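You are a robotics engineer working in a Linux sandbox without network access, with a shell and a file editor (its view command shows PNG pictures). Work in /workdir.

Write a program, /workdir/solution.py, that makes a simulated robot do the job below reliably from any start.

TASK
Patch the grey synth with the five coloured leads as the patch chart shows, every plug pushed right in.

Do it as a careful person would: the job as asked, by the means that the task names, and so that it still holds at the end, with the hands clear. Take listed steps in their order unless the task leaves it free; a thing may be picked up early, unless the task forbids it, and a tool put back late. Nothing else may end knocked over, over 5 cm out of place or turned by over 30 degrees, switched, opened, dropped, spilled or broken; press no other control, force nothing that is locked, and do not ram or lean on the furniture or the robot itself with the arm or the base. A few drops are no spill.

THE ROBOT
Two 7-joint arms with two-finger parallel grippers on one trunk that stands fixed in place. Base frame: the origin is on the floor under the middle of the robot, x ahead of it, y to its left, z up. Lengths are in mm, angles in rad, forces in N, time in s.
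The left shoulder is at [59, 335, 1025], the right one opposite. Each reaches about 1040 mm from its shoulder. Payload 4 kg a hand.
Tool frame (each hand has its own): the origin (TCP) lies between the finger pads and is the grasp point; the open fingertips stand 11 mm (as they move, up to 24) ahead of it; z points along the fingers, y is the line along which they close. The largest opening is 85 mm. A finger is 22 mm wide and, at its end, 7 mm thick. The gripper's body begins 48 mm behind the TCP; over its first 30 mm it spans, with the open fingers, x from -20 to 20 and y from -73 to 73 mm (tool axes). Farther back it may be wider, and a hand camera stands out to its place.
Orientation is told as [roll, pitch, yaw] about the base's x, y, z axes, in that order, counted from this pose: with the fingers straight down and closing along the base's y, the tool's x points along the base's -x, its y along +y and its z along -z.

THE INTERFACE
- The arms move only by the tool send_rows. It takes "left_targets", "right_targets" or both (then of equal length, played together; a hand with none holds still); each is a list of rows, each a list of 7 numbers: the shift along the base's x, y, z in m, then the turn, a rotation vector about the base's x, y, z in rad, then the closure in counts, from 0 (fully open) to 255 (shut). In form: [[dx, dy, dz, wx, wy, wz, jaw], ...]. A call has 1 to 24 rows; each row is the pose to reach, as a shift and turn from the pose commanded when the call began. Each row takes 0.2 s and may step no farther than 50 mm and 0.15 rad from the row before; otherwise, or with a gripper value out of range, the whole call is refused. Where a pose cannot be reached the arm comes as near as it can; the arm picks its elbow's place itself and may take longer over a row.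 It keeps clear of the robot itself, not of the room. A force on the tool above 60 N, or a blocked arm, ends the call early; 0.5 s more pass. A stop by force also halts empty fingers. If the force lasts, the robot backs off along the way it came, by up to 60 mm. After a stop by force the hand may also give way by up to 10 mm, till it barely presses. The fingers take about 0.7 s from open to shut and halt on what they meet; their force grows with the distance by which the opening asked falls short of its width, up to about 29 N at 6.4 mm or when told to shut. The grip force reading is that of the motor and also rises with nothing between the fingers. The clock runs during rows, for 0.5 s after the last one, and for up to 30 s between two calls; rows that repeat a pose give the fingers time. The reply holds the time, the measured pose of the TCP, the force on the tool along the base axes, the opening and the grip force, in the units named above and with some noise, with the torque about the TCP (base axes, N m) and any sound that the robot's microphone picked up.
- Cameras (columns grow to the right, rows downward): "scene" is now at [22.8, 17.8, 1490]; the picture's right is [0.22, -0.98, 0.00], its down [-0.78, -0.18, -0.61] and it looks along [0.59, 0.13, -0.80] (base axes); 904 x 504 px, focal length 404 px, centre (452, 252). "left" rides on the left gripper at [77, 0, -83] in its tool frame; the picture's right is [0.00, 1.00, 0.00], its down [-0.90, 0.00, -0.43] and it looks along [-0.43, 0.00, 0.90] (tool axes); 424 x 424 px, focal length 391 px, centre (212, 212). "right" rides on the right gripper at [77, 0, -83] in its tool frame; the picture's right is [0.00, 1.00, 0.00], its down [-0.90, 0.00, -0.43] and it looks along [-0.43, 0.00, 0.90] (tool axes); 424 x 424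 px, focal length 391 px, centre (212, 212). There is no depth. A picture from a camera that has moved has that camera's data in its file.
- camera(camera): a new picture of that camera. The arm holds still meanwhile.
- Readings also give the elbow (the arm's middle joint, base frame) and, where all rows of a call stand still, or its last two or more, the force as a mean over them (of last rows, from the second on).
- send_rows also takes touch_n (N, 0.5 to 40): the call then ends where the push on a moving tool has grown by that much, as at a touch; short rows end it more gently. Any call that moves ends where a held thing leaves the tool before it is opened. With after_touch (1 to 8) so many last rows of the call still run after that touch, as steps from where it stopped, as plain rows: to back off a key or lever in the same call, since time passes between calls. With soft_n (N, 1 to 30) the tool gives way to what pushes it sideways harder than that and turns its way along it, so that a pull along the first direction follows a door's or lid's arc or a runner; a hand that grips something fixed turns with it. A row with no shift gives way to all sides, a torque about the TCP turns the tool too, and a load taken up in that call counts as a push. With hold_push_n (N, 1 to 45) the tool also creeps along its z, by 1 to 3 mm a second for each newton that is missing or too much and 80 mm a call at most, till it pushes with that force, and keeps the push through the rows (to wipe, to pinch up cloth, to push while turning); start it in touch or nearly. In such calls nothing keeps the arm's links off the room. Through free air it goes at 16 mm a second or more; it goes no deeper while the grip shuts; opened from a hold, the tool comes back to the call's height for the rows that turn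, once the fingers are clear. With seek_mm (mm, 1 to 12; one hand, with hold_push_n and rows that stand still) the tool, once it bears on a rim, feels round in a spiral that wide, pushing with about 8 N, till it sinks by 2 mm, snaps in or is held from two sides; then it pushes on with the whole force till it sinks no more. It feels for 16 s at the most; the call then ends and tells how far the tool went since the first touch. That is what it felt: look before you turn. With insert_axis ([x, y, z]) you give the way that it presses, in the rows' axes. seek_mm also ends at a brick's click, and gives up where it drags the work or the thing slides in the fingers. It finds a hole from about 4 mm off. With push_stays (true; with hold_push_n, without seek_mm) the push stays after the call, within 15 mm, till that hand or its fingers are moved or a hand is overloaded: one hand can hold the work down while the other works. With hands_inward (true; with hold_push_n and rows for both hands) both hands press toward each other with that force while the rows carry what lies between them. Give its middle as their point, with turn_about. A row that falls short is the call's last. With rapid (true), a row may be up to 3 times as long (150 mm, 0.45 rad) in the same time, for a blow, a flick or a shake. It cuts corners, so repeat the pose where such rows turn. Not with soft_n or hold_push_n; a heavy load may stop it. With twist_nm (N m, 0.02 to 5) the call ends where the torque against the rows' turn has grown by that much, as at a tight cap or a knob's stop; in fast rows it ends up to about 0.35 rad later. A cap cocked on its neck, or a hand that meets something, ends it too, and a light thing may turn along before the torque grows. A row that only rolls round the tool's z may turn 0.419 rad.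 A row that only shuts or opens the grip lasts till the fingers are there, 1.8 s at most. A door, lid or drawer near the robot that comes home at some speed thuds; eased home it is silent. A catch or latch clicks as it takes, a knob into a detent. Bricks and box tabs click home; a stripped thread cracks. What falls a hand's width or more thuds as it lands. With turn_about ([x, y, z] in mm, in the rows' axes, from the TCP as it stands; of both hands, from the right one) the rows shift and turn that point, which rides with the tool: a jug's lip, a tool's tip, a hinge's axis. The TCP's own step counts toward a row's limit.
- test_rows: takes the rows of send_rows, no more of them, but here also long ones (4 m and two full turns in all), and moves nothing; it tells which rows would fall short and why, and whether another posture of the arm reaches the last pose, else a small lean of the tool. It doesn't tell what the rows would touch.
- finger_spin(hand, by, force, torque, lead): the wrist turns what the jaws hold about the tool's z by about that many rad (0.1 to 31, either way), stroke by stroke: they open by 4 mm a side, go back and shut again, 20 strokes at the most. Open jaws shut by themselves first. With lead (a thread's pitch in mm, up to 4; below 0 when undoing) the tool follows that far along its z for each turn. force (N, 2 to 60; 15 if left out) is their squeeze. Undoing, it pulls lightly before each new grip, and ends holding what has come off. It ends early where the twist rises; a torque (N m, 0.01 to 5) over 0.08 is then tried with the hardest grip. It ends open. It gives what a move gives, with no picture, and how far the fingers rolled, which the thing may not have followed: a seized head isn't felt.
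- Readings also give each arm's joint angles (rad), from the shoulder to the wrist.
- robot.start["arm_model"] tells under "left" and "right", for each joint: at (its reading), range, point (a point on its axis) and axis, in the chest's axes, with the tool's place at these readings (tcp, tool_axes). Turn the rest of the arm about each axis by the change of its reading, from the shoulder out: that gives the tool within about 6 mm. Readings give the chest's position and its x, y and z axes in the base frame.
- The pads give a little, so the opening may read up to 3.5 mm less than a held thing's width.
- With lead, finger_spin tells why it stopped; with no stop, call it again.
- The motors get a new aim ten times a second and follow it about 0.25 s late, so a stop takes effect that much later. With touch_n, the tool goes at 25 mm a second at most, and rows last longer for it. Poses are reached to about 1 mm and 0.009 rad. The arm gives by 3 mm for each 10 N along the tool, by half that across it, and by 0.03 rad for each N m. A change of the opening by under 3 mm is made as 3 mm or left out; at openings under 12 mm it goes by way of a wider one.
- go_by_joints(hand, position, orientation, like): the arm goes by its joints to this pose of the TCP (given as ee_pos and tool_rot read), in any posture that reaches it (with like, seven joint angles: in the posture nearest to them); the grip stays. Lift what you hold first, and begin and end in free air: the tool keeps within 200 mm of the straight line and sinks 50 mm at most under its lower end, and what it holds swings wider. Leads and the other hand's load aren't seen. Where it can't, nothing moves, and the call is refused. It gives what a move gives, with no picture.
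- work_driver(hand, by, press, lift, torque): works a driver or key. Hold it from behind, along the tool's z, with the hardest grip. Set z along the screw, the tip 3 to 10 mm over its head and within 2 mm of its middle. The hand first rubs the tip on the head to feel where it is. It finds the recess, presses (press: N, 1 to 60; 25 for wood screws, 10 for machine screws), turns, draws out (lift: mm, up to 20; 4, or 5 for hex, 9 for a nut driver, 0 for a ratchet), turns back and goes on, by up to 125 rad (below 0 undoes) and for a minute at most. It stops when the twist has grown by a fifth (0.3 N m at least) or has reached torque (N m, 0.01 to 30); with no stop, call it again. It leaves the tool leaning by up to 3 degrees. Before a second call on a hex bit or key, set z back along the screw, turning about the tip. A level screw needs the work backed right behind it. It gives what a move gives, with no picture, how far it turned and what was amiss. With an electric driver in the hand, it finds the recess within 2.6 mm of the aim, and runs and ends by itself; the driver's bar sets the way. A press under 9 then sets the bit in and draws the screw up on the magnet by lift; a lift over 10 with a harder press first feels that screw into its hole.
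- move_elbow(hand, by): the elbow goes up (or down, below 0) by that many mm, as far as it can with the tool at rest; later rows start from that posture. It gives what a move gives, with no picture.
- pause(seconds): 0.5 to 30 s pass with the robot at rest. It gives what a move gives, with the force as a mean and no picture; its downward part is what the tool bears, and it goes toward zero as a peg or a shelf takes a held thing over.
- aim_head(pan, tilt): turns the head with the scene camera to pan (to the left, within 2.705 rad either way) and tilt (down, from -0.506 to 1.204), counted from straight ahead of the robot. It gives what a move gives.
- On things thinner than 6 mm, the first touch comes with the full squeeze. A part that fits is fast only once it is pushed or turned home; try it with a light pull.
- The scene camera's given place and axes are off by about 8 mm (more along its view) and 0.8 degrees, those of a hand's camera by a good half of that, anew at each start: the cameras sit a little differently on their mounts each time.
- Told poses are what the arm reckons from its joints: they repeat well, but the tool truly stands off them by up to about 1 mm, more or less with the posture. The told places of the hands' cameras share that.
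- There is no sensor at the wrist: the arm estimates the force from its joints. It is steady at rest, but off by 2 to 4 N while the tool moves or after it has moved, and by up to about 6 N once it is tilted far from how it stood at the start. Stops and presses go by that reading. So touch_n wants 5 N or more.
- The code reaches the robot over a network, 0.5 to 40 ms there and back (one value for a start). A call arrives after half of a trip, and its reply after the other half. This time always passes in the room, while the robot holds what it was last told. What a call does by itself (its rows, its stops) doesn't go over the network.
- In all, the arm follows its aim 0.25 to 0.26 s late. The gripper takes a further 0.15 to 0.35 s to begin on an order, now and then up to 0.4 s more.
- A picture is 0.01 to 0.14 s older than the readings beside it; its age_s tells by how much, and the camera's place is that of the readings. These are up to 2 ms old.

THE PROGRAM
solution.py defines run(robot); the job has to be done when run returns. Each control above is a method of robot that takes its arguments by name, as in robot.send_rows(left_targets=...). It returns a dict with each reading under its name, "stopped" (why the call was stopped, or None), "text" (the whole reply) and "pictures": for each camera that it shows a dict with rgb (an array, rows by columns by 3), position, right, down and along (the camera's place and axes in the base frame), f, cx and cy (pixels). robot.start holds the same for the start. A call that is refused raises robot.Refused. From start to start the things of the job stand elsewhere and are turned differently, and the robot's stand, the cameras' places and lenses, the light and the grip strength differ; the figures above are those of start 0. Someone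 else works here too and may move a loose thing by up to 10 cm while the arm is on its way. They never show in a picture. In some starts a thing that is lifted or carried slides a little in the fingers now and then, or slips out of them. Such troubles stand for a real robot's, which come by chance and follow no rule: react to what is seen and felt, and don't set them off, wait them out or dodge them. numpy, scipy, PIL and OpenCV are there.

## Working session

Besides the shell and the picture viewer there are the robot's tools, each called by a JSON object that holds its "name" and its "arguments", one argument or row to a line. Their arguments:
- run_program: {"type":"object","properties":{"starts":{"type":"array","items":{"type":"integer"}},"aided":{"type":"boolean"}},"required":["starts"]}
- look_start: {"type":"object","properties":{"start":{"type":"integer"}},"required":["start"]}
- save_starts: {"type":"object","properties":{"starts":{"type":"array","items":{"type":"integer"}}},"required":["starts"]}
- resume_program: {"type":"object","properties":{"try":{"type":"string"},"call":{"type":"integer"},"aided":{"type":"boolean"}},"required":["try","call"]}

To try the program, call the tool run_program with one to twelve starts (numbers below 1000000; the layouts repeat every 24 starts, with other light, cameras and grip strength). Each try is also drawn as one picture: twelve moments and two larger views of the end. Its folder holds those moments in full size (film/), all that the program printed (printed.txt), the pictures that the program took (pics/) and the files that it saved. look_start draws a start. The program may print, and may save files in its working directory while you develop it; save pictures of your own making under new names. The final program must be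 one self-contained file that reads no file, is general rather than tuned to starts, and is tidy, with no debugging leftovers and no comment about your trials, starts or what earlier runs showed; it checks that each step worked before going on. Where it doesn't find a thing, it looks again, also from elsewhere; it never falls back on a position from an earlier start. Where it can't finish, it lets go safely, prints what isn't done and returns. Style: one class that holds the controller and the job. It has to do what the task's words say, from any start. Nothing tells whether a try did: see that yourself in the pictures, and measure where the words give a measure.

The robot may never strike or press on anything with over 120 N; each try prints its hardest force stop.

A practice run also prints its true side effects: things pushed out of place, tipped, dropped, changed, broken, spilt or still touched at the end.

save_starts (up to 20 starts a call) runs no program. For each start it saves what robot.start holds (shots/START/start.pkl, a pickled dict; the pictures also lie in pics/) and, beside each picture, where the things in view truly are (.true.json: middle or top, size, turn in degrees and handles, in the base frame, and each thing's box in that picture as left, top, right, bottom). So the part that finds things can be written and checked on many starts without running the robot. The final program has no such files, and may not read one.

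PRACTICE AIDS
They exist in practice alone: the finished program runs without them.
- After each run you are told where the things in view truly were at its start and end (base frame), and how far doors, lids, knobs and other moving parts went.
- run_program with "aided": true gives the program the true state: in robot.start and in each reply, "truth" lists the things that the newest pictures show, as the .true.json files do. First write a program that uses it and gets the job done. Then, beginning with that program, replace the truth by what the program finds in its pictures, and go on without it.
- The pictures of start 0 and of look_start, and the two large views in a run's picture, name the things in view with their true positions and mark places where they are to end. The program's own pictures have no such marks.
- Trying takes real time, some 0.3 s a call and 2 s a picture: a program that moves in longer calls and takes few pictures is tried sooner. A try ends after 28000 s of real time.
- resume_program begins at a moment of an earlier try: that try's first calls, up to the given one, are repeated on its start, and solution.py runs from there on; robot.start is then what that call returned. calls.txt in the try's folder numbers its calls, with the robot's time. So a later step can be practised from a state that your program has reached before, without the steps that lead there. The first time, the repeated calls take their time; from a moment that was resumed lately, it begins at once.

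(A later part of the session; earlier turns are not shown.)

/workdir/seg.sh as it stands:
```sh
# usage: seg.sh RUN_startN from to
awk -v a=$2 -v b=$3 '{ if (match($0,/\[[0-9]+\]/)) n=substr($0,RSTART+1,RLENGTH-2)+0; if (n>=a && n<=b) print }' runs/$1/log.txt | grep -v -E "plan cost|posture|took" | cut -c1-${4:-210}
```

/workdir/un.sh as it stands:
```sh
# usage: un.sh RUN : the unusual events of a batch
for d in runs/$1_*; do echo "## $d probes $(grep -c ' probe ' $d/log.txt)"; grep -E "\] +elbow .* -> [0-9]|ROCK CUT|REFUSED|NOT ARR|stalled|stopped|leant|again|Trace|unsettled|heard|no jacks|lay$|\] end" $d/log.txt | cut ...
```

{"name": "run_program", "arguments": {
  "starts": [500021,500057,600003,600004,600005,600006,600011,600012,600013,600019,600020,600023]
}}

```text
start 500021: the program ran to its end; ended at 937 s after 444 calls; force stops 0; side effects: none; picture: runs/058_start500021/film.png
truly, at the start (base frame, mm): green patch lead middle [474.0, 345.0, 733.0]; green plug middle [567.0, 352.0, 736.0], turned -98.0 degrees; green plug middle [561.0, 311.0, 736.0], turned -98.0 degrees; red patch lead middle [533.0, 205.0, 733.0]; red plug middle [624.0, 228.0, 736.0], turned -86.0 degrees; red plug middle [626.0, 191.0, 736.0], turned -90.0 degrees; white patch lead middle [515.0, 143.0, 733.0]; white plug middle [608.0, 129.0, 736.0], turned -108.0 degrees; white plug middle [593.0, 92.0, 736.0], turned -112.0 degrees; yellow patch lead middle [501.0, 26.0, 733.0]; yellow plug middle [594.0, 40.0, 736.0], turned -94.0 degrees; yellow plug middle [591.0, -2.0, 736.0], turned -94.0 degrees; blue patch lead middle [583.0, -127.0, 733.0]; blue plug middle [672.0, -96.0, 736.0], turned -84.0 degrees; blue plug middle [676.0, -138.0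, 736.0], turned -84.0 degrees; black piano key middle [527.0, -696.0, 744.0], turned -93.0 degrees
truly, at the end (base frame, mm): green patch lead middle [613.0, 123.0, 773.0]; green plug middle [695.0, 80.0, 802.0], turned -100.0 degrees; green plug middle [705.0, 136.0, 767.0], turned 80.0 degrees; red patch lead middle [636.0, 235.0, 764.0]; red plug middle [728.0, 267.0, 802.0], turned -100.0 degrees; red plug middle [712.0, 173.0, 767.0], turned -100.0 degrees; white patch lead middle [603.0, 46.0, 766.0]; white plug middle [686.0, 23.0, 767.0], turned -100.0 degrees; white plug middle [689.0, 42.0, 802.0], turned -100.0 degrees; yellow patch lead middle [632.0, 188.0, 762.0]; yellow plug middle [725.0, 248.0, 767.0], turned -100.0 degrees; yellow plug middle [702.0, 117.0, 802.0], turned -100.0 degrees; blue patch lead middle [625.0, 153.0, 771.0]; blue plug middle [699.0, 98.0, 767.0], turned -100.0 degrees; blue plug middle [708.0, 154.0, 802.0], turned 80.0 degrees; model hip block middle [515.0, -360.0, 742.0], turned -78.0 degrees
filled 10 time 936.5 attempts 10

start 500057: the program ran to its end; ended at 886 s after 406 calls; force stops 0; side effects: none; picture: runs/058_start500057/film.png
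truly, at the start (base frame, mm): green patch lead middle [504.0, 467.0, 733.0]; green plug middle [597.0, 471.0, 736.0], turned -100.0 degrees; green plug middle [590.0, 429.0, 736.0], turned -100.0 degrees; red patch lead middle [486.0, 385.0, 733.0]; red plug middle [574.0, 352.0, 736.0], turned -124.0 degrees; red plug middle [550.0, 317.0, 736.0], turned -124.0 degrees; white patch lead middle [469.0, 188.0, 733.0]; white plug middle [544.0, 246.0, 736.0], turned -66.0 degrees; white plug middle [560.0, 207.0, 736.0], turned -66.0 degrees; yellow patch lead middle [520.0, 173.0, 733.0]; yellow plug middle [613.0, 159.0, 736.0], turned -111.0 degrees; yellow plug middle [597.0, 121.0, 736.0], turned -112.0 degrees; blue patch lead middle [533.0, 14.0, 733.0]; blue plug middle [613.0, 64.0, 736.0], turned -72.0 degrees; blue plug middle [626.0, 24.0, 736.0], turned -71.0 degrees; model head middle [511.0, -156.0, 740.0], turned -60.0 degrees
truly, at the end (base frame, mm): green patch lead middle [608.0, 176.0, 784.0]; green plug middle [691.0, 142.0, 802.0], turned 82.0 degrees; green plug middle [698.0, 198.0, 767.0], turned -98.0 degrees; red patch lead middle [624.0, 295.0, 767.0]; red plug middle [716.0, 330.0, 802.0], turned -98.0 degrees; white patch lead middle [599.0, 103.0, 774.0]; white plug middle [683.0, 85.0, 767.0], turned -98.0 degrees; white plug middle [685.0, 104.0, 802.0], turned 82.0 degrees; yellow patch lead middle [622.0, 256.0, 766.0]; yellow plug middle [714.0, 311.0, 767.0], turned -98.0 degrees; yellow plug middle [696.0, 179.0, 802.0], turned -98.0 degrees; blue patch lead middle [613.0, 207.0, 762.0]; blue plug middle [701.0, 217.0, 802.0], turned -98.0 degrees; blue plug middle [693.0, 161.0, 767.0], turned -98.0 degrees; model hip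 block middle [515.0, -260.0, 742.0], turned -78.0 degrees; black piano key middle [527.0, -596.0, 744.0], turned -93.0 degrees
filled 10 time 886.4 attempts 10

start 600003: the program ran to its end; ended at 956 s after 443 calls; force stops 0; side effects: none; picture: runs/058_start600003/film.png
truly, at the start (base frame, mm): green patch lead middle [431.0, 274.0, 733.0]; green plug middle [506.0, 327.0, 736.0], turned -65.0 degrees; green plug middle [524.0, 294.0, 736.0], turned -69.0 degrees; red patch lead middle [457.0, 208.0, 733.0]; red plug middle [548.0, 228.0, 736.0], turned -87.0 degrees; red plug middle [548.0, 186.0, 736.0], turned -93.0 degrees; white patch lead middle [460.0, 137.0, 733.0]; white plug middle [552.0, 156.0, 736.0], turned -91.0 degrees; white plug middle [551.0, 114.0, 736.0], turned -91.0 degrees; yellow patch lead middle [434.0, 46.0, 733.0]; yellow plug middle [525.0, 71.0, 736.0], turned -88.0 degrees; yellow plug middle [527.0, 29.0, 736.0], turned -88.0 degrees; blue patch lead middle [436.0, -50.0, 733.0]; blue plug middle [524.0, -17.0, 736.0], turned -83.0 degrees; blue plug middle [530.0, -59.0, 736.0], turned -83.0 degrees; model head middle [461.0, -256.0, 740.0], turned -60.0 degrees
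truly, at the end (base frame, mm): green patch lead middle [517.0, 80.0, 783.0]; green plug middle [599.0, 44.0, 802.0], turned 81.0 degrees; green plug middle [608.0, 100.0, 767.0], turned -99.0 degrees; red patch lead middle [535.0, 198.0, 770.0]; red plug middle [628.0, 232.0, 802.0], turned -99.0 degrees; red plug middle [614.0, 138.0, 767.0], turned -99.0 degrees; white patch lead middle [506.0, 5.0, 775.0]; white plug middle [590.0, -12.0, 767.0], turned -99.0 degrees; white plug middle [593.0, 6.0, 802.0], turned 81.0 degrees; yellow patch lead middle [531.0, 158.0, 770.0]; yellow plug middle [625.0, 213.0, 767.0], turned -99.0 degrees; yellow plug middle [605.0, 82.0, 802.0], turned -99.0 degrees; blue patch lead middle [520.0, 103.0, 764.0]; blue plug middle [602.0, 63.0, 767.0], turned 81.0 degrees; blue plug middle [611.0, 119.0, 802.0], turned -99.0 degrees; model hip block middle [465.0, -360.0, 742.0], turned -78.0 degrees
filled 10 time 955.5 attempts 11

start 600004: the program ran to its end; ended at 966 s after 448 calls; force stops 0; side effects: none; picture: runs/058_start600004/film.png
truly, at the start (base frame, mm): green patch lead middle [448.0, 282.0, 733.0]; green plug middle [538.0, 310.0, 736.0], turned -85.0 degrees; green plug middle [541.0, 269.0, 736.0], turned -85.0 degrees; red patch lead middle [410.0, 223.0, 733.0]; red plug middle [504.0, 231.0, 736.0], turned -98.0 degrees; red plug middle [498.0, 189.0, 736.0], turned -98.0 degrees; white patch lead middle [412.0, 152.0, 733.0]; white plug middle [505.0, 150.0, 736.0], turned -104.0 degrees; white plug middle [495.0, 109.0, 736.0], turned -104.0 degrees; yellow patch lead middle [570.0, -114.0, 733.0]; yellow plug middle [653.0, -67.0, 736.0], turned -74.0 degrees; yellow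 plug middle [664.0, -108.0, 736.0], turned -74.0 degrees; blue patch lead middle [454.0, -96.0, 733.0]; blue plug middle [545.0, -72.0, 736.0], turned -89.0 degrees; blue plug middle [546.0, -114.0, 736.0], turned -89.0 degrees; black piano key middle [477.0, -696.0, 744.0], turned -93.0 degrees
truly, at the end (base frame, mm): green patch lead middle [572.0, 97.0, 764.0]; green plug middle [661.0, 122.0, 767.0], turned -94.0 degrees; green plug middle [657.0, 65.0, 802.0], turned -94.0 degrees; red patch lead middle [584.0, 218.0, 789.0]; red plug middle [664.0, 160.0, 767.0], turned -94.0 degrees; red plug middle [670.0, 254.0, 802.0], turned 86.0 degrees; white patch lead middle [568.0, 29.0, 766.0]; white plug middle [654.0, 27.0, 802.0], turned -94.0 degrees; white plug middle [653.0, 8.0, 767.0], turned -94.0 degrees; yellow patch lead middle [581.0, 170.0, 765.0]; yellow plug middle [669.0, 235.0, 767.0], turned -94.0 degrees; yellow plug middle [660.0, 103.0, 802.0], turned -94.0 degrees; blue patch lead middle [575.0, 125.0, 762.0]; blue plug middle [662.0, 141.0, 802.0], turned -94.0 degrees; blue plug middle [658.0, 84.0, 767.0], turned -94.0 degrees; model hip block middle [465.0, -360.0, 742.0], turned -78.0 degrees
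filled 10 time 965.9 attempts 11

start 600005: the program ran to its end; ended at 896 s after 402 calls; force stops 0; side effects: none; picture: runs/058_start600005/film.png
truly, at the start (base frame, mm): green patch lead middle [474.0, 345.0, 733.0]; green plug middle [567.0, 352.0, 736.0], turned -98.0 degrees; green plug middle [561.0, 311.0, 736.0], turned -98.0 degrees; red patch lead middle [533.0, 205.0, 733.0]; red plug middle [624.0, 228.0, 736.0], turned -86.0 degrees; red plug middle [626.0, 191.0, 736.0], turned -90.0 degrees; white patch lead middle [515.0, 143.0, 733.0]; white plug middle [608.0, 129.0, 736.0], turned -108.0 degrees; white plug middle [593.0, 92.0, 736.0], turned -112.0 degrees; yellow patch lead middle [501.0, 26.0, 733.0]; yellow plug middle [594.0, 40.0, 736.0], turned -94.0 degrees; yellow plug middle [591.0, -2.0, 736.0], turned -94.0 degrees; blue patch lead middle [583.0, -127.0, 733.0]; blue plug middle [672.0, -96.0, 736.0], turned -84.0 degrees; blue plug middle [676.0, -138.0, 736.0], turned -84.0 degrees; black piano key middle [527.0, -696.0, 744.0], turned -93.0 degrees
truly, at the end (base frame, mm): green patch lead middle [613.0, 117.0, 765.0]; green plug middle [705.0, 136.0, 767.0], turned -100.0 degrees; green plug middle [695.0, 80.0, 802.0], turned -100.0 degrees; red patch lead middle [635.0, 234.0, 765.0]; red plug middle [728.0, 267.0, 802.0], turned -100.0 degrees; red plug middle [712.0, 173.0, 767.0], turned -100.0 degrees; white patch lead middle [602.0, 46.0, 766.0]; white plug middle [685.0, 24.0, 767.0], turned -100.0 degrees; white plug middle [689.0, 42.0, 802.0], turned -100.0 degrees; yellow patch lead middle [631.0, 188.0, 766.0]; yellow plug middle [725.0, 248.0, 767.0], turned -100.0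 degrees; yellow plug middle [702.0, 117.0, 802.0], turned -100.0 degrees; blue patch lead middle [622.0, 151.0, 779.0]; blue plug middle [699.0, 98.0, 767.0], turned -100.0 degrees; blue plug middle [708.0, 154.0, 802.0], turned 80.0 degrees; model hip block middle [515.0, -360.0, 742.0], turned -78.0 degrees
filled 10 time 896.0 attempts 10

start 600006: the program ran to its end; ended at 1024 s after 487 calls; force stops 0; side effects: none; picture: runs/058_start600006/film.png
truly, at the start (base frame, mm): green patch lead middle [517.0, 470.0, 733.0]; green plug middle [605.0, 439.0, 736.0], turned -122.0 degrees; green plug middle [583.0, 403.0, 736.0], turned -122.0 degrees; red patch lead middle [460.0, 318.0, 733.0]; red plug middle [553.0, 306.0, 736.0], turned -111.0 degrees; red plug middle [538.0, 267.0, 736.0], turned -111.0 degrees; white patch lead middle [462.0, 134.0, 733.0]; white plug middle [545.0, 176.0, 736.0], turned -76.0 degrees; white plug middle [556.0, 136.0, 736.0], turned -76.0 degrees; yellow patch lead middle [440.0, 49.0, 733.0]; yellow plug middle [527.0, 86.0, 736.0], turned -79.0 degrees; yellow plug middle [534.0, 45.0, 736.0], turned -79.0 degrees; blue patch lead middle [556.0, -84.0, 733.0]; blue plug middle [649.0, -70.0, 736.0], turned -95.0 degrees; blue plug middle [645.0, -112.0, 736.0], turned -95.0 degrees; model head middle [461.0, -205.0, 740.0], turned -60.0 degrees
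truly, at the end (base frame, mm): green patch lead middle [517.0, 96.0, 761.0]; green plug middle [604.0, 119.0, 767.0], turned -94.0 degrees; green plug middle [600.0, 62.0, 802.0], turned -94.0 degrees; red patch lead middle [527.0, 216.0, 789.0]; red plug middle [607.0, 157.0, 767.0], turned -94.0 degrees; red plug middle [614.0, 252.0, 802.0], turned 86.0 degrees; white patch lead middle [511.0, 18.0, 774.0]; white plug middle [596.0, 6.0, 767.0], turned -94.0 degrees; white plug middle [598.0, 24.0, 802.0], turned 86.0 degrees; yellow patch lead middle [524.0, 168.0, 769.0]; yellow plug middle [612.0, 233.0, 767.0], turned -94.0 degrees; yellow plug middle [603.0, 100.0, 802.0], turned -94.0 degrees; blue patch lead middle [518.0, 116.0, 763.0]; blue plug middle [602.0, 81.0, 767.0], turned 86.0 degrees; blue plug middle [605.0, 138.0, 802.0], turned -94.0 degrees; model hip block middle [465.0, -310.0, 742.0], turned -78.0 degrees
filled 10 time 1024.2 attempts 13

start 600011: the program ran to its end; ended at 946 s after 449 calls; force stops 0; side effects: none; picture: runs/058_start600011/film.png
truly, at the start (base frame, mm): green patch lead middle [415.0, 434.0, 733.0]; green plug middle [508.0, 421.0, 736.0], turned -110.0 degrees; green plug middle [493.0, 382.0, 736.0], turned -110.0 degrees; red patch lead middle [567.0, 458.0, 733.0]; red plug middle [661.0, 448.0, 736.0], turned -109.0 degrees; red plug middle [647.0, 409.0, 736.0], turned -109.0 degrees; white patch lead middle [430.0, 223.0, 733.0]; white plug middle [521.0, 245.0, 736.0], turned -89.0 degrees; white plug middle [522.0, 203.0, 736.0], turned -89.0 degrees; yellow patch lead middle [405.0, 116.0, 733.0]; yellow plug middle [497.0, 139.0, 736.0], turned -89.0 degrees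; yellow plug middle [498.0, 97.0, 736.0], turned -89.0 degrees; blue patch lead middle [466.0, -39.0, 733.0]; blue plug middle [544.0, 14.0, 736.0], turned -69.0 degrees; blue plug middle [559.0, -25.0, 736.0], turned -69.0 degrees; model head middle [461.0, -155.0, 740.0], turned -60.0 degrees
truly, at the end (base frame, mm): green patch lead middle [519.0, 158.0, 765.0]; green plug middle [611.0, 179.0, 767.0], turned -99.0 degrees; green plug middle [602.0, 123.0, 802.0], turned -99.0 degrees; red patch lead middle [541.0, 282.0, 789.0]; red plug middle [617.0, 217.0, 767.0], turned -99.0 degrees; red plug middle [631.0, 310.0, 802.0], turned 81.0 degrees; white patch lead middle [510.0, 94.0, 765.0]; white plug middle [597.0, 85.0, 802.0], turned -99.0 degrees; white plug middle [594.0, 66.0, 767.0], turned -98.0 degrees; yellow patch lead middle [535.0, 231.0, 768.0]; yellow plug middle [628.0, 292.0, 767.0], turned -98.0 degrees; yellow plug middle [608.0, 160.0, 802.0], turned -99.0 degrees; blue patch lead middle [528.0, 193.0, 779.0]; blue plug middle [605.0, 141.0, 767.0], turned -99.0 degrees; blue plug middle [614.0, 198.0, 802.0], turned 81.0 degrees; model hip block middle [465.0, -260.0, 742.0], turned -78.0 degrees
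filled 10 time 946.2 attempts 11

start 600012: the program ran to its end; ended at 949 s after 432 calls; force stops 0; side effects: none; picture: runs/058_start600012/film.png
truly, at the start (base frame, mm): green patch lead middle [566.0, 462.0, 733.0]; green plug middle [654.0, 492.0, 736.0], turned -83.0 degrees; green plug middle [659.0, 451.0, 736.0], turned -83.0 degrees; red patch lead middle [466.0, 386.0, 733.0]; red plug middle [557.0, 408.0, 736.0], turned -90.0 degrees; red plug middle [557.0, 366.0, 736.0], turned -90.0 degrees; white patch lead middle [512.0, 323.0, 733.0]; white plug middle [605.0, 335.0, 736.0], turned -95.0 degrees; white plug middle [601.0, 293.0, 736.0], turned -95.0 degrees; yellow patch lead middle [506.0, 222.0, 733.0]; yellow plug middle [599.0, 231.0, 736.0], turned -97.0 degrees; yellow plug middle [594.0, 189.0, 736.0], turned -97.0 degrees; blue patch lead middle [499.0, 44.0, 733.0]; blue plug middle [593.0, 51.0, 736.0], turned -100.0 degrees; blue plug middle [586.0, 9.0, 736.0], turned -99.0 degrees; model head middle [461.0, -155.0, 740.0], turned -60.0 degrees
truly, at the end (base frame, mm): green patch lead middle [560.0, 209.0, 783.0]; green plug middle [644.0, 180.0, 802.0], turned 86.0 degrees; green plug middle [648.0, 237.0, 767.0], turned -94.0 degrees; red patch lead middle [572.0, 333.0, 790.0]; red plug middle [658.0, 369.0, 802.0], turned 86.0 degrees; white patch lead middle [555.0, 136.0, 775.0]; white plug middle [640.0, 123.0, 767.0], turned -94.0 degrees; white plug middle [641.0, 142.0, 802.0], turned 86.0 degrees; yellow patch lead middle [568.0, 285.0, 785.0]; yellow plug middle [647.0, 218.0, 802.0], turned 86.0 degrees; yellow plug middle [657.0, 350.0, 767.0], turned -94.0 degrees; blue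 patch lead middle [559.0, 233.0, 771.0]; blue plug middle [646.0, 199.0, 767.0], turned 86.0 degrees; blue plug middle [650.0, 256.0, 802.0], turned -94.0 degrees; model hip block middle [465.0, -260.0, 742.0], turned -78.0 degrees; black piano key middle [478.0, -596.0, 744.0], turned -93.0 degrees
filled 10 time 948.6 attempts 11

start 600013: the program ran to its end; ended at 943 s after 421 calls; force stops 0; side effects: none; picture: runs/058_start600013/film.png
truly, at the start (base frame, mm): green patch lead middle [591.0, 367.0, 733.0]; green plug middle [676.0, 406.0, 736.0], turned -78.0 degrees; green plug middle [685.0, 365.0, 736.0], turned -78.0 degrees; red patch lead middle [525.0, 209.0, 733.0]; red plug middle [601.0, 263.0, 736.0], turned -68.0 degrees; red plug middle [617.0, 224.0, 736.0], turned -68.0 degrees; white patch lead middle [484.0, 88.0, 734.0]; white plug middle [553.0, 151.0, 736.0], turned -58.0 degrees; white plug middle [573.0, 115.0, 736.0], turned -63.0 degrees; yellow patch lead middle [538.0, 50.0, 733.0]; yellow plug middle [632.0, 55.0, 736.0], turned -100.0 degrees; yellow plug middle [625.0, 13.0, 736.0], turned -100.0 degrees; blue patch lead middle [612.0, -125.0, 733.0]; blue plug middle [705.0, -136.0, 736.0], turned -110.0 degrees; blue plug middle [691.0, -175.0, 736.0], turned -110.0 degrees; model head middle [511.0, -255.0, 740.0], turned -60.0 degrees
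truly, at the end (base frame, mm): green patch lead middle [604.0, 103.0, 774.0]; green plug middle [686.0, 67.0, 802.0], turned 79.0 degrees; green plug middle [697.0, 123.0, 767.0], turned -101.0 degrees; red patch lead middle [631.0, 228.0, 789.0]; red plug middle [703.0, 160.0, 767.0], turned -101.0 degrees; red plug middle [721.0, 254.0, 802.0], turned 79.0 degrees; white patch lead middle [593.0, 41.0, 764.0]; white plug middle [679.0, 30.0, 802.0], turned -101.0 degrees; white plug middle [676.0, 11.0, 767.0], turned -100.0 degrees; yellow patch lead middle [621.0, 178.0, 769.0]; yellow plug middle [717.0, 235.0, 767.0], turned -100.0 degrees; yellow plug middle [693.0, 104.0, 802.0], turned -101.0 degrees; blue patch lead middle [614.0, 141.0, 780.0]; blue plug middle [690.0, 86.0, 767.0], turned -101.0 degrees; blue plug middle [700.0, 142.0, 802.0], turned 80.0 degrees; model hip block middle [515.0, -360.0, 742.0], turned -78.0 degrees
filled 10 time 942.7 attempts 11

start 600019: the program ran to its end; ended at 952 s after 437 calls; force stops 0; side effects: none; picture: runs/058_start600019/film.png
truly, at the start (base frame, mm): green patch lead middle [516.0, 381.0, 733.0]; green plug middle [605.0, 354.0, 736.0], turned -120.0 degrees; green plug middle [584.0, 317.0, 736.0], turned -120.0 degrees; red patch lead middle [428.0, 256.0, 733.0]; red plug middle [522.0, 243.0, 736.0], turned -111.0 degrees; red plug middle [507.0, 204.0, 736.0], turned -111.0 degrees; white patch lead middle [450.0, 86.0, 733.0]; white plug middle [536.0, 125.0, 736.0], turned -78.0 degrees; white plug middle [544.0, 84.0, 736.0], turned -78.0 degrees; yellow patch lead middle [454.0, 8.0, 733.0]; yellow plug middle [542.0, 40.0, 736.0], turned -83.0 degrees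; yellow plug middle [547.0, -1.0, 736.0], turned -83.0 degrees; blue patch lead middle [568.0, -125.0, 733.0]; blue plug middle [662.0, -127.0, 736.0], turned -104.0 degrees; blue plug middle [651.0, -167.0, 736.0], turned -104.0 degrees; model head middle [461.0, -255.0, 740.0], turned -60.0 degrees
truly, at the end (base frame, mm): green patch lead middle [505.0, 83.0, 778.0]; green plug middle [586.0, 38.0, 802.0], turned 87.0 degrees; green plug middle [588.0, 95.0, 767.0], turned -92.0 degrees; red patch lead middle [508.0, 189.0, 789.0]; red plug middle [589.0, 133.0, 767.0], turned -92.0 degrees; red plug middle [593.0, 228.0, 802.0], turned 88.0 degrees; white patch lead middle [498.0, -1.0, 765.0]; white plug middle [585.0, 0.0, 802.0], turned -92.0 degrees; white plug middle [584.0, -19.0, 767.0], turned -92.0 degrees; yellow patch lead middle [505.0, 138.0, 774.0]; yellow plug middle [592.0, 209.0, 767.0], turned -92.0 degrees; yellow plug middle [588.0, 76.0, 802.0], turned -92.0 degrees; blue patch lead middle [502.0, 94.0, 765.0]; blue plug middle [587.0, 57.0, 767.0], turned 88.0 degrees; blue plug middle [589.0, 114.0, 802.0], turned -92.0 degrees; model hip block middle [465.0, -360.0, 742.0], turned -78.0 degrees
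filled 10 time 951.5 attempts 11

start 600020: the program ran to its end; ended at 1074 s after 510 calls; force stops 0; side effects: none; picture: runs/058_start600020/film.png
truly, at the start (base frame, mm): green patch lead middle [514.0, 380.0, 733.0]; green plug middle [607.0, 371.0, 736.0], turned -108.0 degrees; green plug middle [594.0, 331.0, 736.0], turned -108.0 degrees; red patch lead middle [558.0, 203.0, 734.0]; red plug middle [639.0, 252.0, 736.0], turned -72.0 degrees; red plug middle [651.0, 211.0, 736.0], turned -70.0 degrees; white patch lead middle [569.0, 195.0, 735.0]; white plug middle [658.0, 161.0, 736.0], turned -121.0 degrees; white plug middle [629.0, 126.0, 736.0], turned -127.0 degrees; yellow patch lead middle [468.0, -17.0, 733.0]; yellow plug middle [527.0, 57.0, 736.0], turned -52.0 degrees; yellow plug middle [553.0, 24.0, 736.0], turned -52.0 degrees; blue patch lead middle [566.0, -61.0, 733.0]; blue plug middle [648.0, -15.0, 736.0], turned -74.0 degrees; blue plug middle [660.0, -55.0, 736.0], turned -74.0 degrees; model head middle [511.0, -255.0, 740.0], turned -60.0 degrees
truly, at the end (base frame, mm): green patch lead middle [615.0, 108.0, 760.0]; green plug middle [699.0, 146.0, 767.0], turned -89.0 degrees; green plug middle [700.0, 89.0, 802.0], turned -88.0 degrees; red patch lead middle [646.0, 199.0, 782.0]; red plug middle [695.0, 279.0, 802.0], turned 92.0 degrees; red plug middle [698.0, 184.0, 767.0], turned -88.0 degrees; white patch lead middle [644.0, 91.0, 790.0]; white plug middle [702.0, 33.0, 767.0], turned -90.0 degrees; white plug middle [701.0, 52.0, 802.0], turned -90.0 degrees; yellow patch lead middle [617.0, 186.0, 761.0]; yellow plug middle [695.0, 260.0, 767.0], turned -88.0 degrees;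 yellow plug middle [699.0, 127.0, 802.0], turned -89.0 degrees; blue patch lead middle [616.0, 124.0, 761.0]; blue plug middle [698.0, 165.0, 802.0], turned -88.0 degrees; blue plug middle [700.0, 108.0, 767.0], turned -88.0 degrees; model hip block middle [515.0, -360.0, 742.0], turned -78.0 degrees
filled 10 time 1073.9 attempts 14

start 600023: the program ran to its end; ended at 1008 s after 467 calls; force stops 0; side effects: none; picture: runs/058_start600023/film.png
truly, at the start (base frame, mm): green patch lead middle [467.0, 465.0, 733.0]; green plug middle [558.0, 448.0, 736.0], turned -114.0 degrees; green plug middle [542.0, 409.0, 736.0], turned -114.0 degrees; red patch lead middle [487.0, 371.0, 733.0]; red plug middle [579.0, 354.0, 736.0], turned -114.0 degrees; red plug middle [562.0, 316.0, 736.0], turned -114.0 degrees; white patch lead middle [464.0, 246.0, 736.0]; white plug middle [549.0, 263.0, 737.0], turned 107.0 degrees; white plug middle [555.0, 244.0, 736.0], turned 83.0 degrees; yellow patch lead middle [491.0, 156.0, 733.0]; yellow plug middle [586.0, 149.0, 736.0], turned -102.0 degrees; yellow plug middle [572.0, 110.0, 736.0], turned -109.0 degrees; blue patch lead middle [454.0, 45.0, 733.0]; blue plug middle [546.0, 65.0, 736.0], turned -91.0 degrees; blue plug middle [545.0, 23.0, 736.0], turned -91.0 degrees; model head middle [511.0, -156.0, 740.0], turned -60.0 degrees
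truly, at the end (base frame, mm): green patch lead middle [599.0, 267.0, 765.0]; green plug middle [675.0, 219.0, 802.0], turned -108.0 degrees; red patch lead middle [638.0, 377.0, 776.0]; red plug middle [733.0, 399.0, 802.0], turned -108.0 degrees; white patch lead middle [579.0, 198.0, 768.0]; white plug middle [663.0, 182.0, 802.0], turned -108.0 degrees; white plug middle [657.0, 164.0, 767.0], turned 72.0 degrees; yellow patch lead middle [629.0, 345.0, 771.0]; yellow plug middle [687.0, 255.0, 802.0], turned -108.0 degrees; yellow plug middle [728.0, 381.0, 767.0], turned 72.0 degrees; blue patch lead middle [607.0, 293.0, 765.0]; blue plug middle [698.0, 291.0, 802.0], turned -108.0 degrees; blue plug middle [681.0, 237.0, 767.0], turned -108.0 degrees; model hip block middle [515.0, -260.0, 742.0], turned -78.0 degrees; black piano key middle [527.0, -596.0, 744.0], turned -93.0 degrees
filled 10 time 1008.3 attempts 12
```

```bash
cd /workdir && sh un.sh 058; cp -r src src_058; for d in runs/058_*; do echo $d $(grep inspect $d/log.txt | tail -1 | cut -c1-120); done
```

```text
## runs/058_start500021 probes 18
[444] end 936.5 real 976 elbow -115 10
## runs/058_start500057 probes 11
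[248]    NOT ARRIVED [691.03 312.28 910.    -0.13   0.     0.25] [692.4  312.3  914.9   -0.13  -0.     0.26] [-0.34  0.8  -0.7   1.3   0.59  0.96 -0.2
[406] end 886.4 real 889 elbow -123 10
## runs/058_start600003 probes 10
[262] == yellow lay
[443] end 955.5 real 989 elbow -112 10
## runs/058_start600004 probes 11
[261]    NOT ARRIVED [642.44 235.6  910.    -0.07   0.     0.24] [642.1  235.2  914.    -0.07  -0.     0.26] [-0.1   0.65 -0.45  1.48  0.42  0.84 -0.4
[344] == white lay
[448] end 965.9 real 950 elbow -109 10
## runs/058_start600005 probes 10
[402] end 896.0 real 880 elbow -110 10
## runs/058_start600006 probes 10
[106] == green lay
[278] == yellow lay
[310]    elbow 47 -> 47 0
[311]    elbow 44 -> 44 0
[311]    stalled [ 2.4 -0.2  1.3] 12.1
[487] end 1024.2 real 959 elbow -118 10
## runs/058_start600011 probes 10
[265] == yellow lay
[449] end 946.2 real 921 elbow -127 10
## runs/058_start600012 probes 10
[254] == yellow lay
[432] end 948.6 real 936 elbow -122 10
## runs/058_start600013 probes 10
[324] == white lay
[421] end 942.7 real 923 elbow -131 10
## runs/058_start600019 probes 10
[334] == white lay
[437] end 951.5 real 955 elbow -111 10
## runs/058_start600020 probes 11
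[323] == red lay
   [358] stopped in row 17 (left hand): the held thing left the tool; the commanded pose is now the measured one ['heard: thud', 'stopped in row 17 (l
[358]    NOT ARRIVED [ 600.09  374.67 1090.      0.03    0.      0.5 ] [ 594.94  164.44 1090.68    0.01   -0.      0.5 ] [ 0.87  0.19  0.53  1.61  0.1
[358]    stalled [-0.3  0.2  0.4] 0.0
[368] == red lay
   [444] stopped in row 12 (left hand): the force on the tool changed by as much as was asked; the commanded pose now l []
[444]    NOT ARRIVED [653.13 277.21 835.     0.03   0.     0.42] [637.92 106.77 830.8   -0.45  -0.     0.35] [ 0.31  0.65 -0.05  1.7  -0.02  0.45  0.1
[444]    stalled [ 2.9 -3.5 -0.4] 11.9
[510] end 1073.9 real 1249 elbow -142 10
## runs/058_start600023 probes 11
[259] == red lay
[355]    NOT ARRIVED [716.38 404.87 910.    -0.31  -0.     0.25] [716.9  404.4  914.6   -0.31   0.     0.26] [-0.1   0.78  0.13  1.16 -0.26  0.99  0.6
[362] == white lay
[467] end 1008.3 real 1009 elbow -136 10
runs/058_start500021 [441] inspect w13:0.0 w6:-0.5 g5:-0.2 g10:-0.5 b11:-0.8 b3:-1.0 y4:-1.0 y7:-0.2 r9:-0.5 r0:-0.2
runs/058_start500057 [403] inspect b3:-0.2 b11:0.0 g10:0.0 g5:-0.2 y4:-0.5 y7:-0.2 w13:0.0 w6:-0.2 r9:-0.2 r0:-0.2
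runs/058_start600003 [440] inspect b3:-0.8 b11:-0.2 g10:-0.2 g5:-0.5 w13:0.2 w6:-0.2 y4:-0.8 y7:-0.2 r9:-0.5 r0:-0.5
runs/058_start600004 [445] inspect b3:-0.5 b11:-0.2 g10:0.0 g5:-0.2 y4:-0.8 y7:-0.2 r9:0.0 r0:-0.5 w13:0.0 w6:-0.8
runs/058_start600005 [399] inspect w13:0.0 w6:-0.5 g5:-0.5 g10:0.0 b11:-0.2 b3:-0.5 y4:-0.5 y7:-0.2 r9:-0.2 r0:-0.2
runs/058_start600006 [484] inspect b3:-0.5 b11:0.0 g10:0.0 g5:-0.5 w13:0.0 w6:-0.5 y4:-0.5 y7:-0.2 r9:-0.2 r0:-0.5
runs/058_start600011 [446] inspect w13:1.2 w6:0.2 g5:-0.2 g10:0.0 b11:0.2 b3:-0.5 y4:0.0 y7:0.0 r9:-0.2 r0:-0.2
runs/058_start600012 [429] inspect b3:-0.2 b11:0.8 g10:0.5 g5:-0.5 w13:0.5 w6:-0.2 y7:-0.5 y4:0.0 r9:0.2 r0:-0.5
runs/058_start600013 [418] inspect g10:0.2 g5:-0.5 b11:0.2 b3:-0.2 y4:-0.2 y7:-0.5 r9:-0.2 r0:-0.5 w13:0.2 w6:-0.2
runs/058_start600019 [434] inspect b3:-0.5 b11:0.0 g10:0.2 g5:-0.5 y4:-0.5 y7:-0.2 r9:0.0 r0:-0.2 w13:0.0 w6:-0.8
runs/058_start600020 [507] inspect w13:-1.0 w6:-1.0 g5:-1.5 g10:-0.2 b11:-0.5 b3:-0.8 y4:-1.0 y7:-0.8 r9:-0.5 r0:-1.0
runs/058_start600023 [464] inspect g5:0.0 g10:0.5 b11:0.2 b3:-0.2 y4:0.0 y7:0.0 r9:0.0 r0:-0.2 w13:0.2 w6:-0.2
```

View /workdir/runs/058_start600020/film.png

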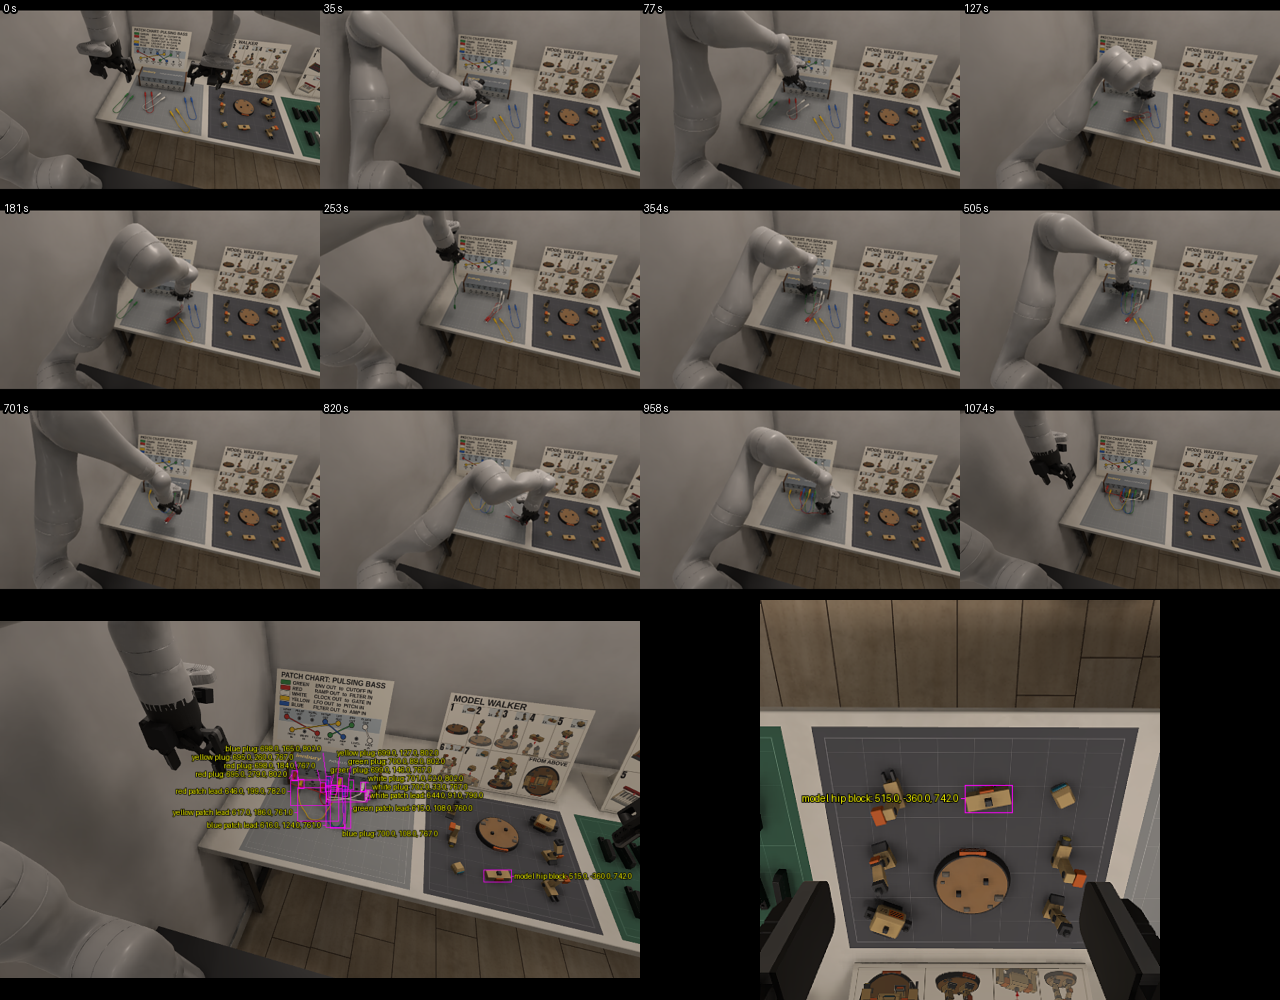

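```bash
cd /workdir && sh seg.sh 058_start600020 318 450 230 | grep -v -E " push | follow|posture" | head -70; sed -n 345,362p runs/058_start600020/calls.txt | cut -c1-200; ls runs/058_start600020/pics | tr '\n' ' ' | tail -c 900
```

```text
[323] loose R(43, 196, 154) R(56, 198, 154)
[323] == red lay
[325] pinch at (79, 157, -26) (79, 157, -26) 0.0
[329] down [-0.28 -0.3   0.   -0.    0.    0.  ] [-0.8  0.1  0.5]
[332] tow 2.1 [ 79. 157.] [ 79. 157.] [ 84. 149.] [215. 190.]
[344] loose R(212, 204, -135) R(111, 209, 168)
[344] == red 9 (212, 204, -135) room 87 landing [-223.  105.  360.]
[347] close [((211, 204, -137), 1.0, 86), ((111, 209, 168), 0.97, 60)] 1
[352] down [-0.16 -0.29  0.46  0.   -0.   -0.  ] [-0.1 -0.2 -0.1]
[354] shut 11.9
   [358] stopped in row 17 (left hand): the held thing left the tool; the commanded pose is now the measured one ['heard: thud', 'stopped in row 17 (left hand): the held thing left the tool; the commanded pose is now the measured 
[358]    NOT ARRIVED [ 600.09  374.67 1090.      0.03    0.      0.5 ] [ 594.94  164.44 1090.68    0.01   -0.      0.5 ] [ 0.87  0.19  0.53  1.61  0.11  0.9  -0.44] [117.7, 270.0, 1437.0]
[358]    stalled [-0.3  0.2  0.4] 0.0
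[368] loose R(105, 52, 1) R(85, 105, 71)
[368] == red lay
[371] pinch at (196, 165, 52) (189, 141, 40) 0.0
[376] down [ 1.26 -1.1   3.1   0.   -0.    0.  ] [1.  0.  4.6]
[378] tow 2.4 [189. 141.] [189. 141.] [284. 173.] [263. 180.]
[390] loose R(163, 142, 78) R(186, 76, -9)
[390] == red 9 (163, 142, 78) room 23 landing [165. 105. 360.]
[393] close [((163, 142, 78), 1.0, 29), ((186, 73, 2), 0.74, 8)] 1
[398] down [ 0.06  0.14 -0.24  0.   -0.    0.  ] [-1.   0.5  0.8]
[400] shut 11.9
[408]    elbow 15 -> -53 3
[417]  probe 0.0 0.0 0.26 [ 5.46 -1.08 -0.28] [-2.5  0.2 -0.8] roll -0.52
[433] loose R(158, 113, -50)
[433] == red 0 (158, 113, -50) room 16 landing None
[435] close [((159, 113, -50), 0.92, 14)] 1
[440] down [-0.12  0.05 -0.44  0.    0.    0.  ] [-0.5  0.5  0.6]
[442] shut 11.9
   [444] stopped in row 12 (left hand): the force on the tool changed by as much as was asked; the commanded pose now l []
[444]    NOT ARRIVED [653.13 277.21 835.     0.03   0.     0.42] [637.92 106.77 830.8   -0.45  -0.     0.35] [ 0.31  0.65 -0.05  1.7  -0.02  0.45  0.12] [305.1, 258.0, 1359.1]
[444]    stalled [ 2.9 -3.5 -0.4] 11.9
345 739.0 s go_by_joints
346 740.7 s send_rows
347 740.8 s camera
348 742.9 s send_rows
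349 745.3 s send_rows
350 746.2 s send_rows
351 747.1 s send_rows
352 748.9 s send_rows
353 750.4 s send_rows
354 751.4 s send_rows
355 755.1 s send_rows
356 764.0 s send_rows
357 767.2 s send_rows
358 777.2 s send_rows
359 778.5 s send_rows
360 779.5 s send_rows
361 780.6 s send_rows
362 783.0 s send_rows
left.png 334_left.json 334_left.png 336_left.json 336_left.png 346_left.json 346_left.png 365_left.json 365_left.png 367_left.json 367_left.png 369_left.json 369_left.png 372_left.json 372_left.png 387_left.json 387_left.png 389_left.json 389_left.png 391_left.json 391_left.png 395_left.json 395_left.png 412_left.json 412_left.png 414_left.json 414_left.png 417_left.json 417_left.png 420_left.json 420_left.png 436_left.json 436_left.png 438_left.json 438_left.png 440_left.json 440_left.png 443_left.json 443_left.png 459_left.json 459_left.png 480_left.json 480_left.png 482_left.json 482_left.png 485_left.json 485_left.png 487_left.json 487_left.png 505_left.json 505_left.png 507_left.json 507_left.png 509_left.json 509_left.png 511_left.json 511_left.png 522_left.json 522_left.png 535_left.json 535_left.png 555_left.json 555_left.png 558_left.json 558_left.png 562_left.json 562_left.png 
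```

```bash
cd /workdir && cat src/z_dbg.py; cat mkres.py; cat cont.py; grep -n "^\[358\]\|\[358\] stopped" runs/058_start600020/log.txt | cut -c1-600; grep -l "left the tool" runs/*/log.txt | head -30; ls runs/058_start600020; sed -n 355,400p runs/058_start600020/calls.txt | tr '\n' ';'
```

```text
import pickle as _pk, time as _tm, traceback as _tb
np.set_printoptions(precision=2, suppress=True, linewidth=220, legacy='1.25')
class _Robot:
    def __init__(s, r): s.r = r; s.start = r.start; s.Refused = r.Refused; s.n = 0; s.log = open('log.txt', 'w'); s.rec = []; s.truth = {}; s.state = None; s.t0 = _tm.time()
    def __getattr__(s, k):
        f = getattr(s.r, k)
        def g(**kw):
            r = f(**kw); s.n += 1
            if k == 'move_elbow': print('   [%d] elbow' % s.n, s.state and s.state['left_elbow'], r['left_elbow'], np.subtract(r['left_ee_pos'], s.state['left_ee_pos']) if s.state else '', r['text'][:0], file=s.log, flush=True)
            if k == 'go_by_joints':
                d = np.array(r['left_joint angles']) - kw['like']
                if np.abs(d).max() > 0.15: print('   [%d] JOINTS OFF' % s.n, np.array(kw['like']), d, file=s.log, flush=True)
            extra = [l[:130] for l in r['text'].split('\n') if l != 'heard: snap' and any(w in l for w in ('heard', 'leant', 'short', 'block', 'left the', 'slid', 'could not'))]
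            if extra or r.get('stopped'): print('   [%d]' % s.n, (r.get('stopped') or '')[:110], extra, file=s.log, flush=True)
            if 'left_ee_pos' in r: s.state = {a: b for a, b in r.items() if a not in ('pictures', 'truth')}
            if k == 'camera':
                s.truth = r.get('truth') or []
                s.rec.append(dict(n=s.n, cam=kw['camera'], pic={a: b for a, b in r['pictures'][kw['camera']].items() if a != 'rgb'}, truth=s.truth, state=s.state))
            return r
        return g
class _Dbg(Patcher):
    def note(s, *a, quiet=False): quiet or print('[%d]' % s.robot.n, *a, file=s.robot.log, flush=True)
    def uv(s, p): return (*s.local([*p[:2], 0])[:2].round().astype(int).tolist(), round(np.degrees(nearest_turn(p[2] - s.panel[2], 0))))
    def next_step(s):
        s.note('loose', ' '.join(c[0].upper() + str(s.uv(p.pose)) for c in COLOURS for p in s.loose_plugs(c)))
        col = {'red': (255, 0, 0), 'green': (0, 255, 0), 'blue': (60, 60, 255), 'yellow': (255, 255, 0), 'white': (255, 255, 255), 'foreign': (90, 0, 90)}
        V = sum(s.map.layers[k][..., None] * np.array(col[k]) for k in col) + (s.map.slant < 99)[..., None] * 40
        cv2.imwrite('map%03d.png' % s.robot.n, np.clip(V, 0, 255).astype(np.uint8).transpose(1, 0, 2)[::-1, ::-1, ::-1])
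        t = _tm.process_time(); r = Patcher.next_step(s); s.note('plan cost time', round(_tm.process_time() - t, 1)); return r
    def look(s, camera='left'):
        v = Patcher.look(s, camera); s.robot.rec[-1].update(panel=s.panel, mount=s.mount, filled=dict(s.filled), jaw=s.jaw, wall=s.wall, edge=s.edge)
        if s.jaw == SHUT and 0:
            p, R = s.tool()
            for t in s.robot.truth:
                if t['name'].endswith('plug') and np.linalg.norm(t['centre'] - p) < 35: s.note('   true in hand', R.T @ (t['centre'] - p), t['yaw'], t['tilt'])
        return v
    def send(s, rows, **k):
        a, A = s.tool(); want = s.foresee(s.posture(), [(a + 1000 * np.array(r[:3]), Rotation.from_rotvec(r[3:6]).as_matrix() @ A) for r in rows])[-1, 0] if len(rows) > 4 and 'turn_about' not in k else None
        Patcher.send(s, rows, **k)
        if want is not None and not s.state['stopped'] and np.abs(s.posture()[0] - want).max() > 0.3: s.note('   MISPREDICTED', want, s.posture()[0])
    def swing(s, *a):
        r = Patcher.swing(s, *a); s.note('swing', r, s.state['time_s'], a[1], s.posture()[0], s.pose(), s.state['left_elbow'], quiet=s.robot.n > 4); return r
    def travel(s, *a, **k):
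        ok = Patcher.travel(s, *a, **k)
        if not ok and (s.state['stopped'] or k.get('rest', 1)): s.note('   NOT ARRIVED', np.array(a[-1]), s.pose(k.get('point', TCP)), np.array(s.state['left_joint angles']), s.state['left_elbow'])
        s.elbow = max(getattr(s, 'elbow', -999), s.state['left_elbow'][1] - s.wall) if s.chart is not None else -999
        return ok
def run(robot):
    r = _Robot(robot); p = _Dbg(r)
    try: p.run()
    except Exception: _tb.print_exc(file=r.log); print('EXC')
    p.note('end', p.state['time_s'], 'real', round(_tm.time() - r.t0), 'elbow', round(getattr(p, 'elbow', 0)), len(p.filled)); print('filled', len(p.filled), 'time', p.state['time_s'], 'attempts', len(p.attempts))
    _pk.dump(r.rec, open('rec.pkl', 'wb'))
# usage: mkres.py RUN_startN call body.py  -> solution.py = debug build + experiment
import sys,pickle,subprocess,re
run,call,body=sys.argv[1],int(sys.argv[2]),open(sys.argv[3]).read()
subprocess.run('sh mk.sh',shell=True)
R=[r for r in pickle.load(open(f'runs/{run}/rec.pkl','rb')) if r['n']<=call][-1]
s=int(re.findall(r'start(\d+)',run)[0])%24
M=pickle.load(open(f'shots/{s}/start.pkl','rb'))['arm_model']
open('solution.py','a').write(f'''

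class _Exp(_Dbg):
    def patch_all(s):
        s.robot.start = dict(s.robot.start, arm_model={dict(left=M['left'])!r})
        s.panel, s.mount, s.filled, s.wall, s.edge = np.array({list(map(float,R['panel']))}), np.array({list(map(float,R['mount']))}), {dict(R['filled'])!r}, {float(R['wall'])}, {float(R['edge'])}
        s.patch = {{'red':(0,9),'yellow':(4,7),'green':(5,10),'blue':(3,11),'white':(6,13)}}; s.chart = 0
'''+''.join('        '+l+'\n' for l in body.splitlines())+'''
    def run(s): s.patch_all()
_Dbg = _Exp
''')
s.jaw = OPEN; s.yaw = s.pose()[3]
s.clear_the_stage = lambda: None; s.find_patch = lambda o: s.patch
def once(): del s.find_panel
s.find_panel = once
Patcher.patch_all(s); s.let_go(); s.fly(PARKED)
151:   [358] stopped in row 17 (left hand): the held thing left the tool; the commanded pose is now the measured one ['heard: thud', 'stopped in row 17 (left hand): the held thing left the tool; the commanded pose is now the measured one']
152:[358]    NOT ARRIVED [ 600.09  374.67 1090.      0.03    0.      0.5 ] [ 594.94  164.44 1090.68    0.01   -0.      0.5 ] [ 0.87  0.19  0.53  1.61  0.11  0.9  -0.44] [117.7, 270.0, 1437.0]
153:[358]    stalled [-0.3  0.2  0.4] 0.0
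runs/036_start200008/log.txt
runs/058_start600020/log.txt
calls.txt
film
film.png
log.txt
map033.png
map071.png
map105.png
map144.png
map180.png
map219.png
map252.png
map289.png
map323.png
map344.png
map368.png
map390.png
map433.png
map456.png
pics
printed.txt
rec.pkl
solution.py
355 755.1 s send_rows;356 764.0 s send_rows;357 767.2 s send_rows;358 777.2 s send_rows;359 778.5 s send_rows;360 779.5 s send_rows;361 780.6 s send_rows;362 783.0 s send_rows;363 783.0 s camera;364 785.4 s send_rows;365 785.4 s camera;366 787.5 s go_by_joints;367 789.0 s send_rows;368 789.0 s camera;369 793.7 s go_by_joints;370 795.4 s send_rows;371 795.5 s camera;372 797.6 s send_rows;373 800.4 s send_rows;374 801.3 s send_rows;375 802.3 s send_rows;376 804.0 s send_rows;377 809.7 s send_rows;378 810.7 s send_rows;379 811.8 s send_rows;380 816.4 s send_rows;381 818.1 s send_rows;382 819.5 s send_rows;383 820.4 s send_rows;384 822.3 s send_rows;385 825.5 s send_rows;386 825.5 s camera;387 827.9 s send_rows;388 827.9 s camera;389 830.3 s send_rows;390 830.3 s camera;391 837.7 s go_by_joints;392 839.5 s send_rows;393 839.5 s camera;394 841.7 s send_rows;395 844.1 s send_rows;396 845.0 s send_rows;397 846.0 s send_rows;398 847.7 s send_rows;399 849.2 s send_rows;400 850.2 s send_rows;
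```

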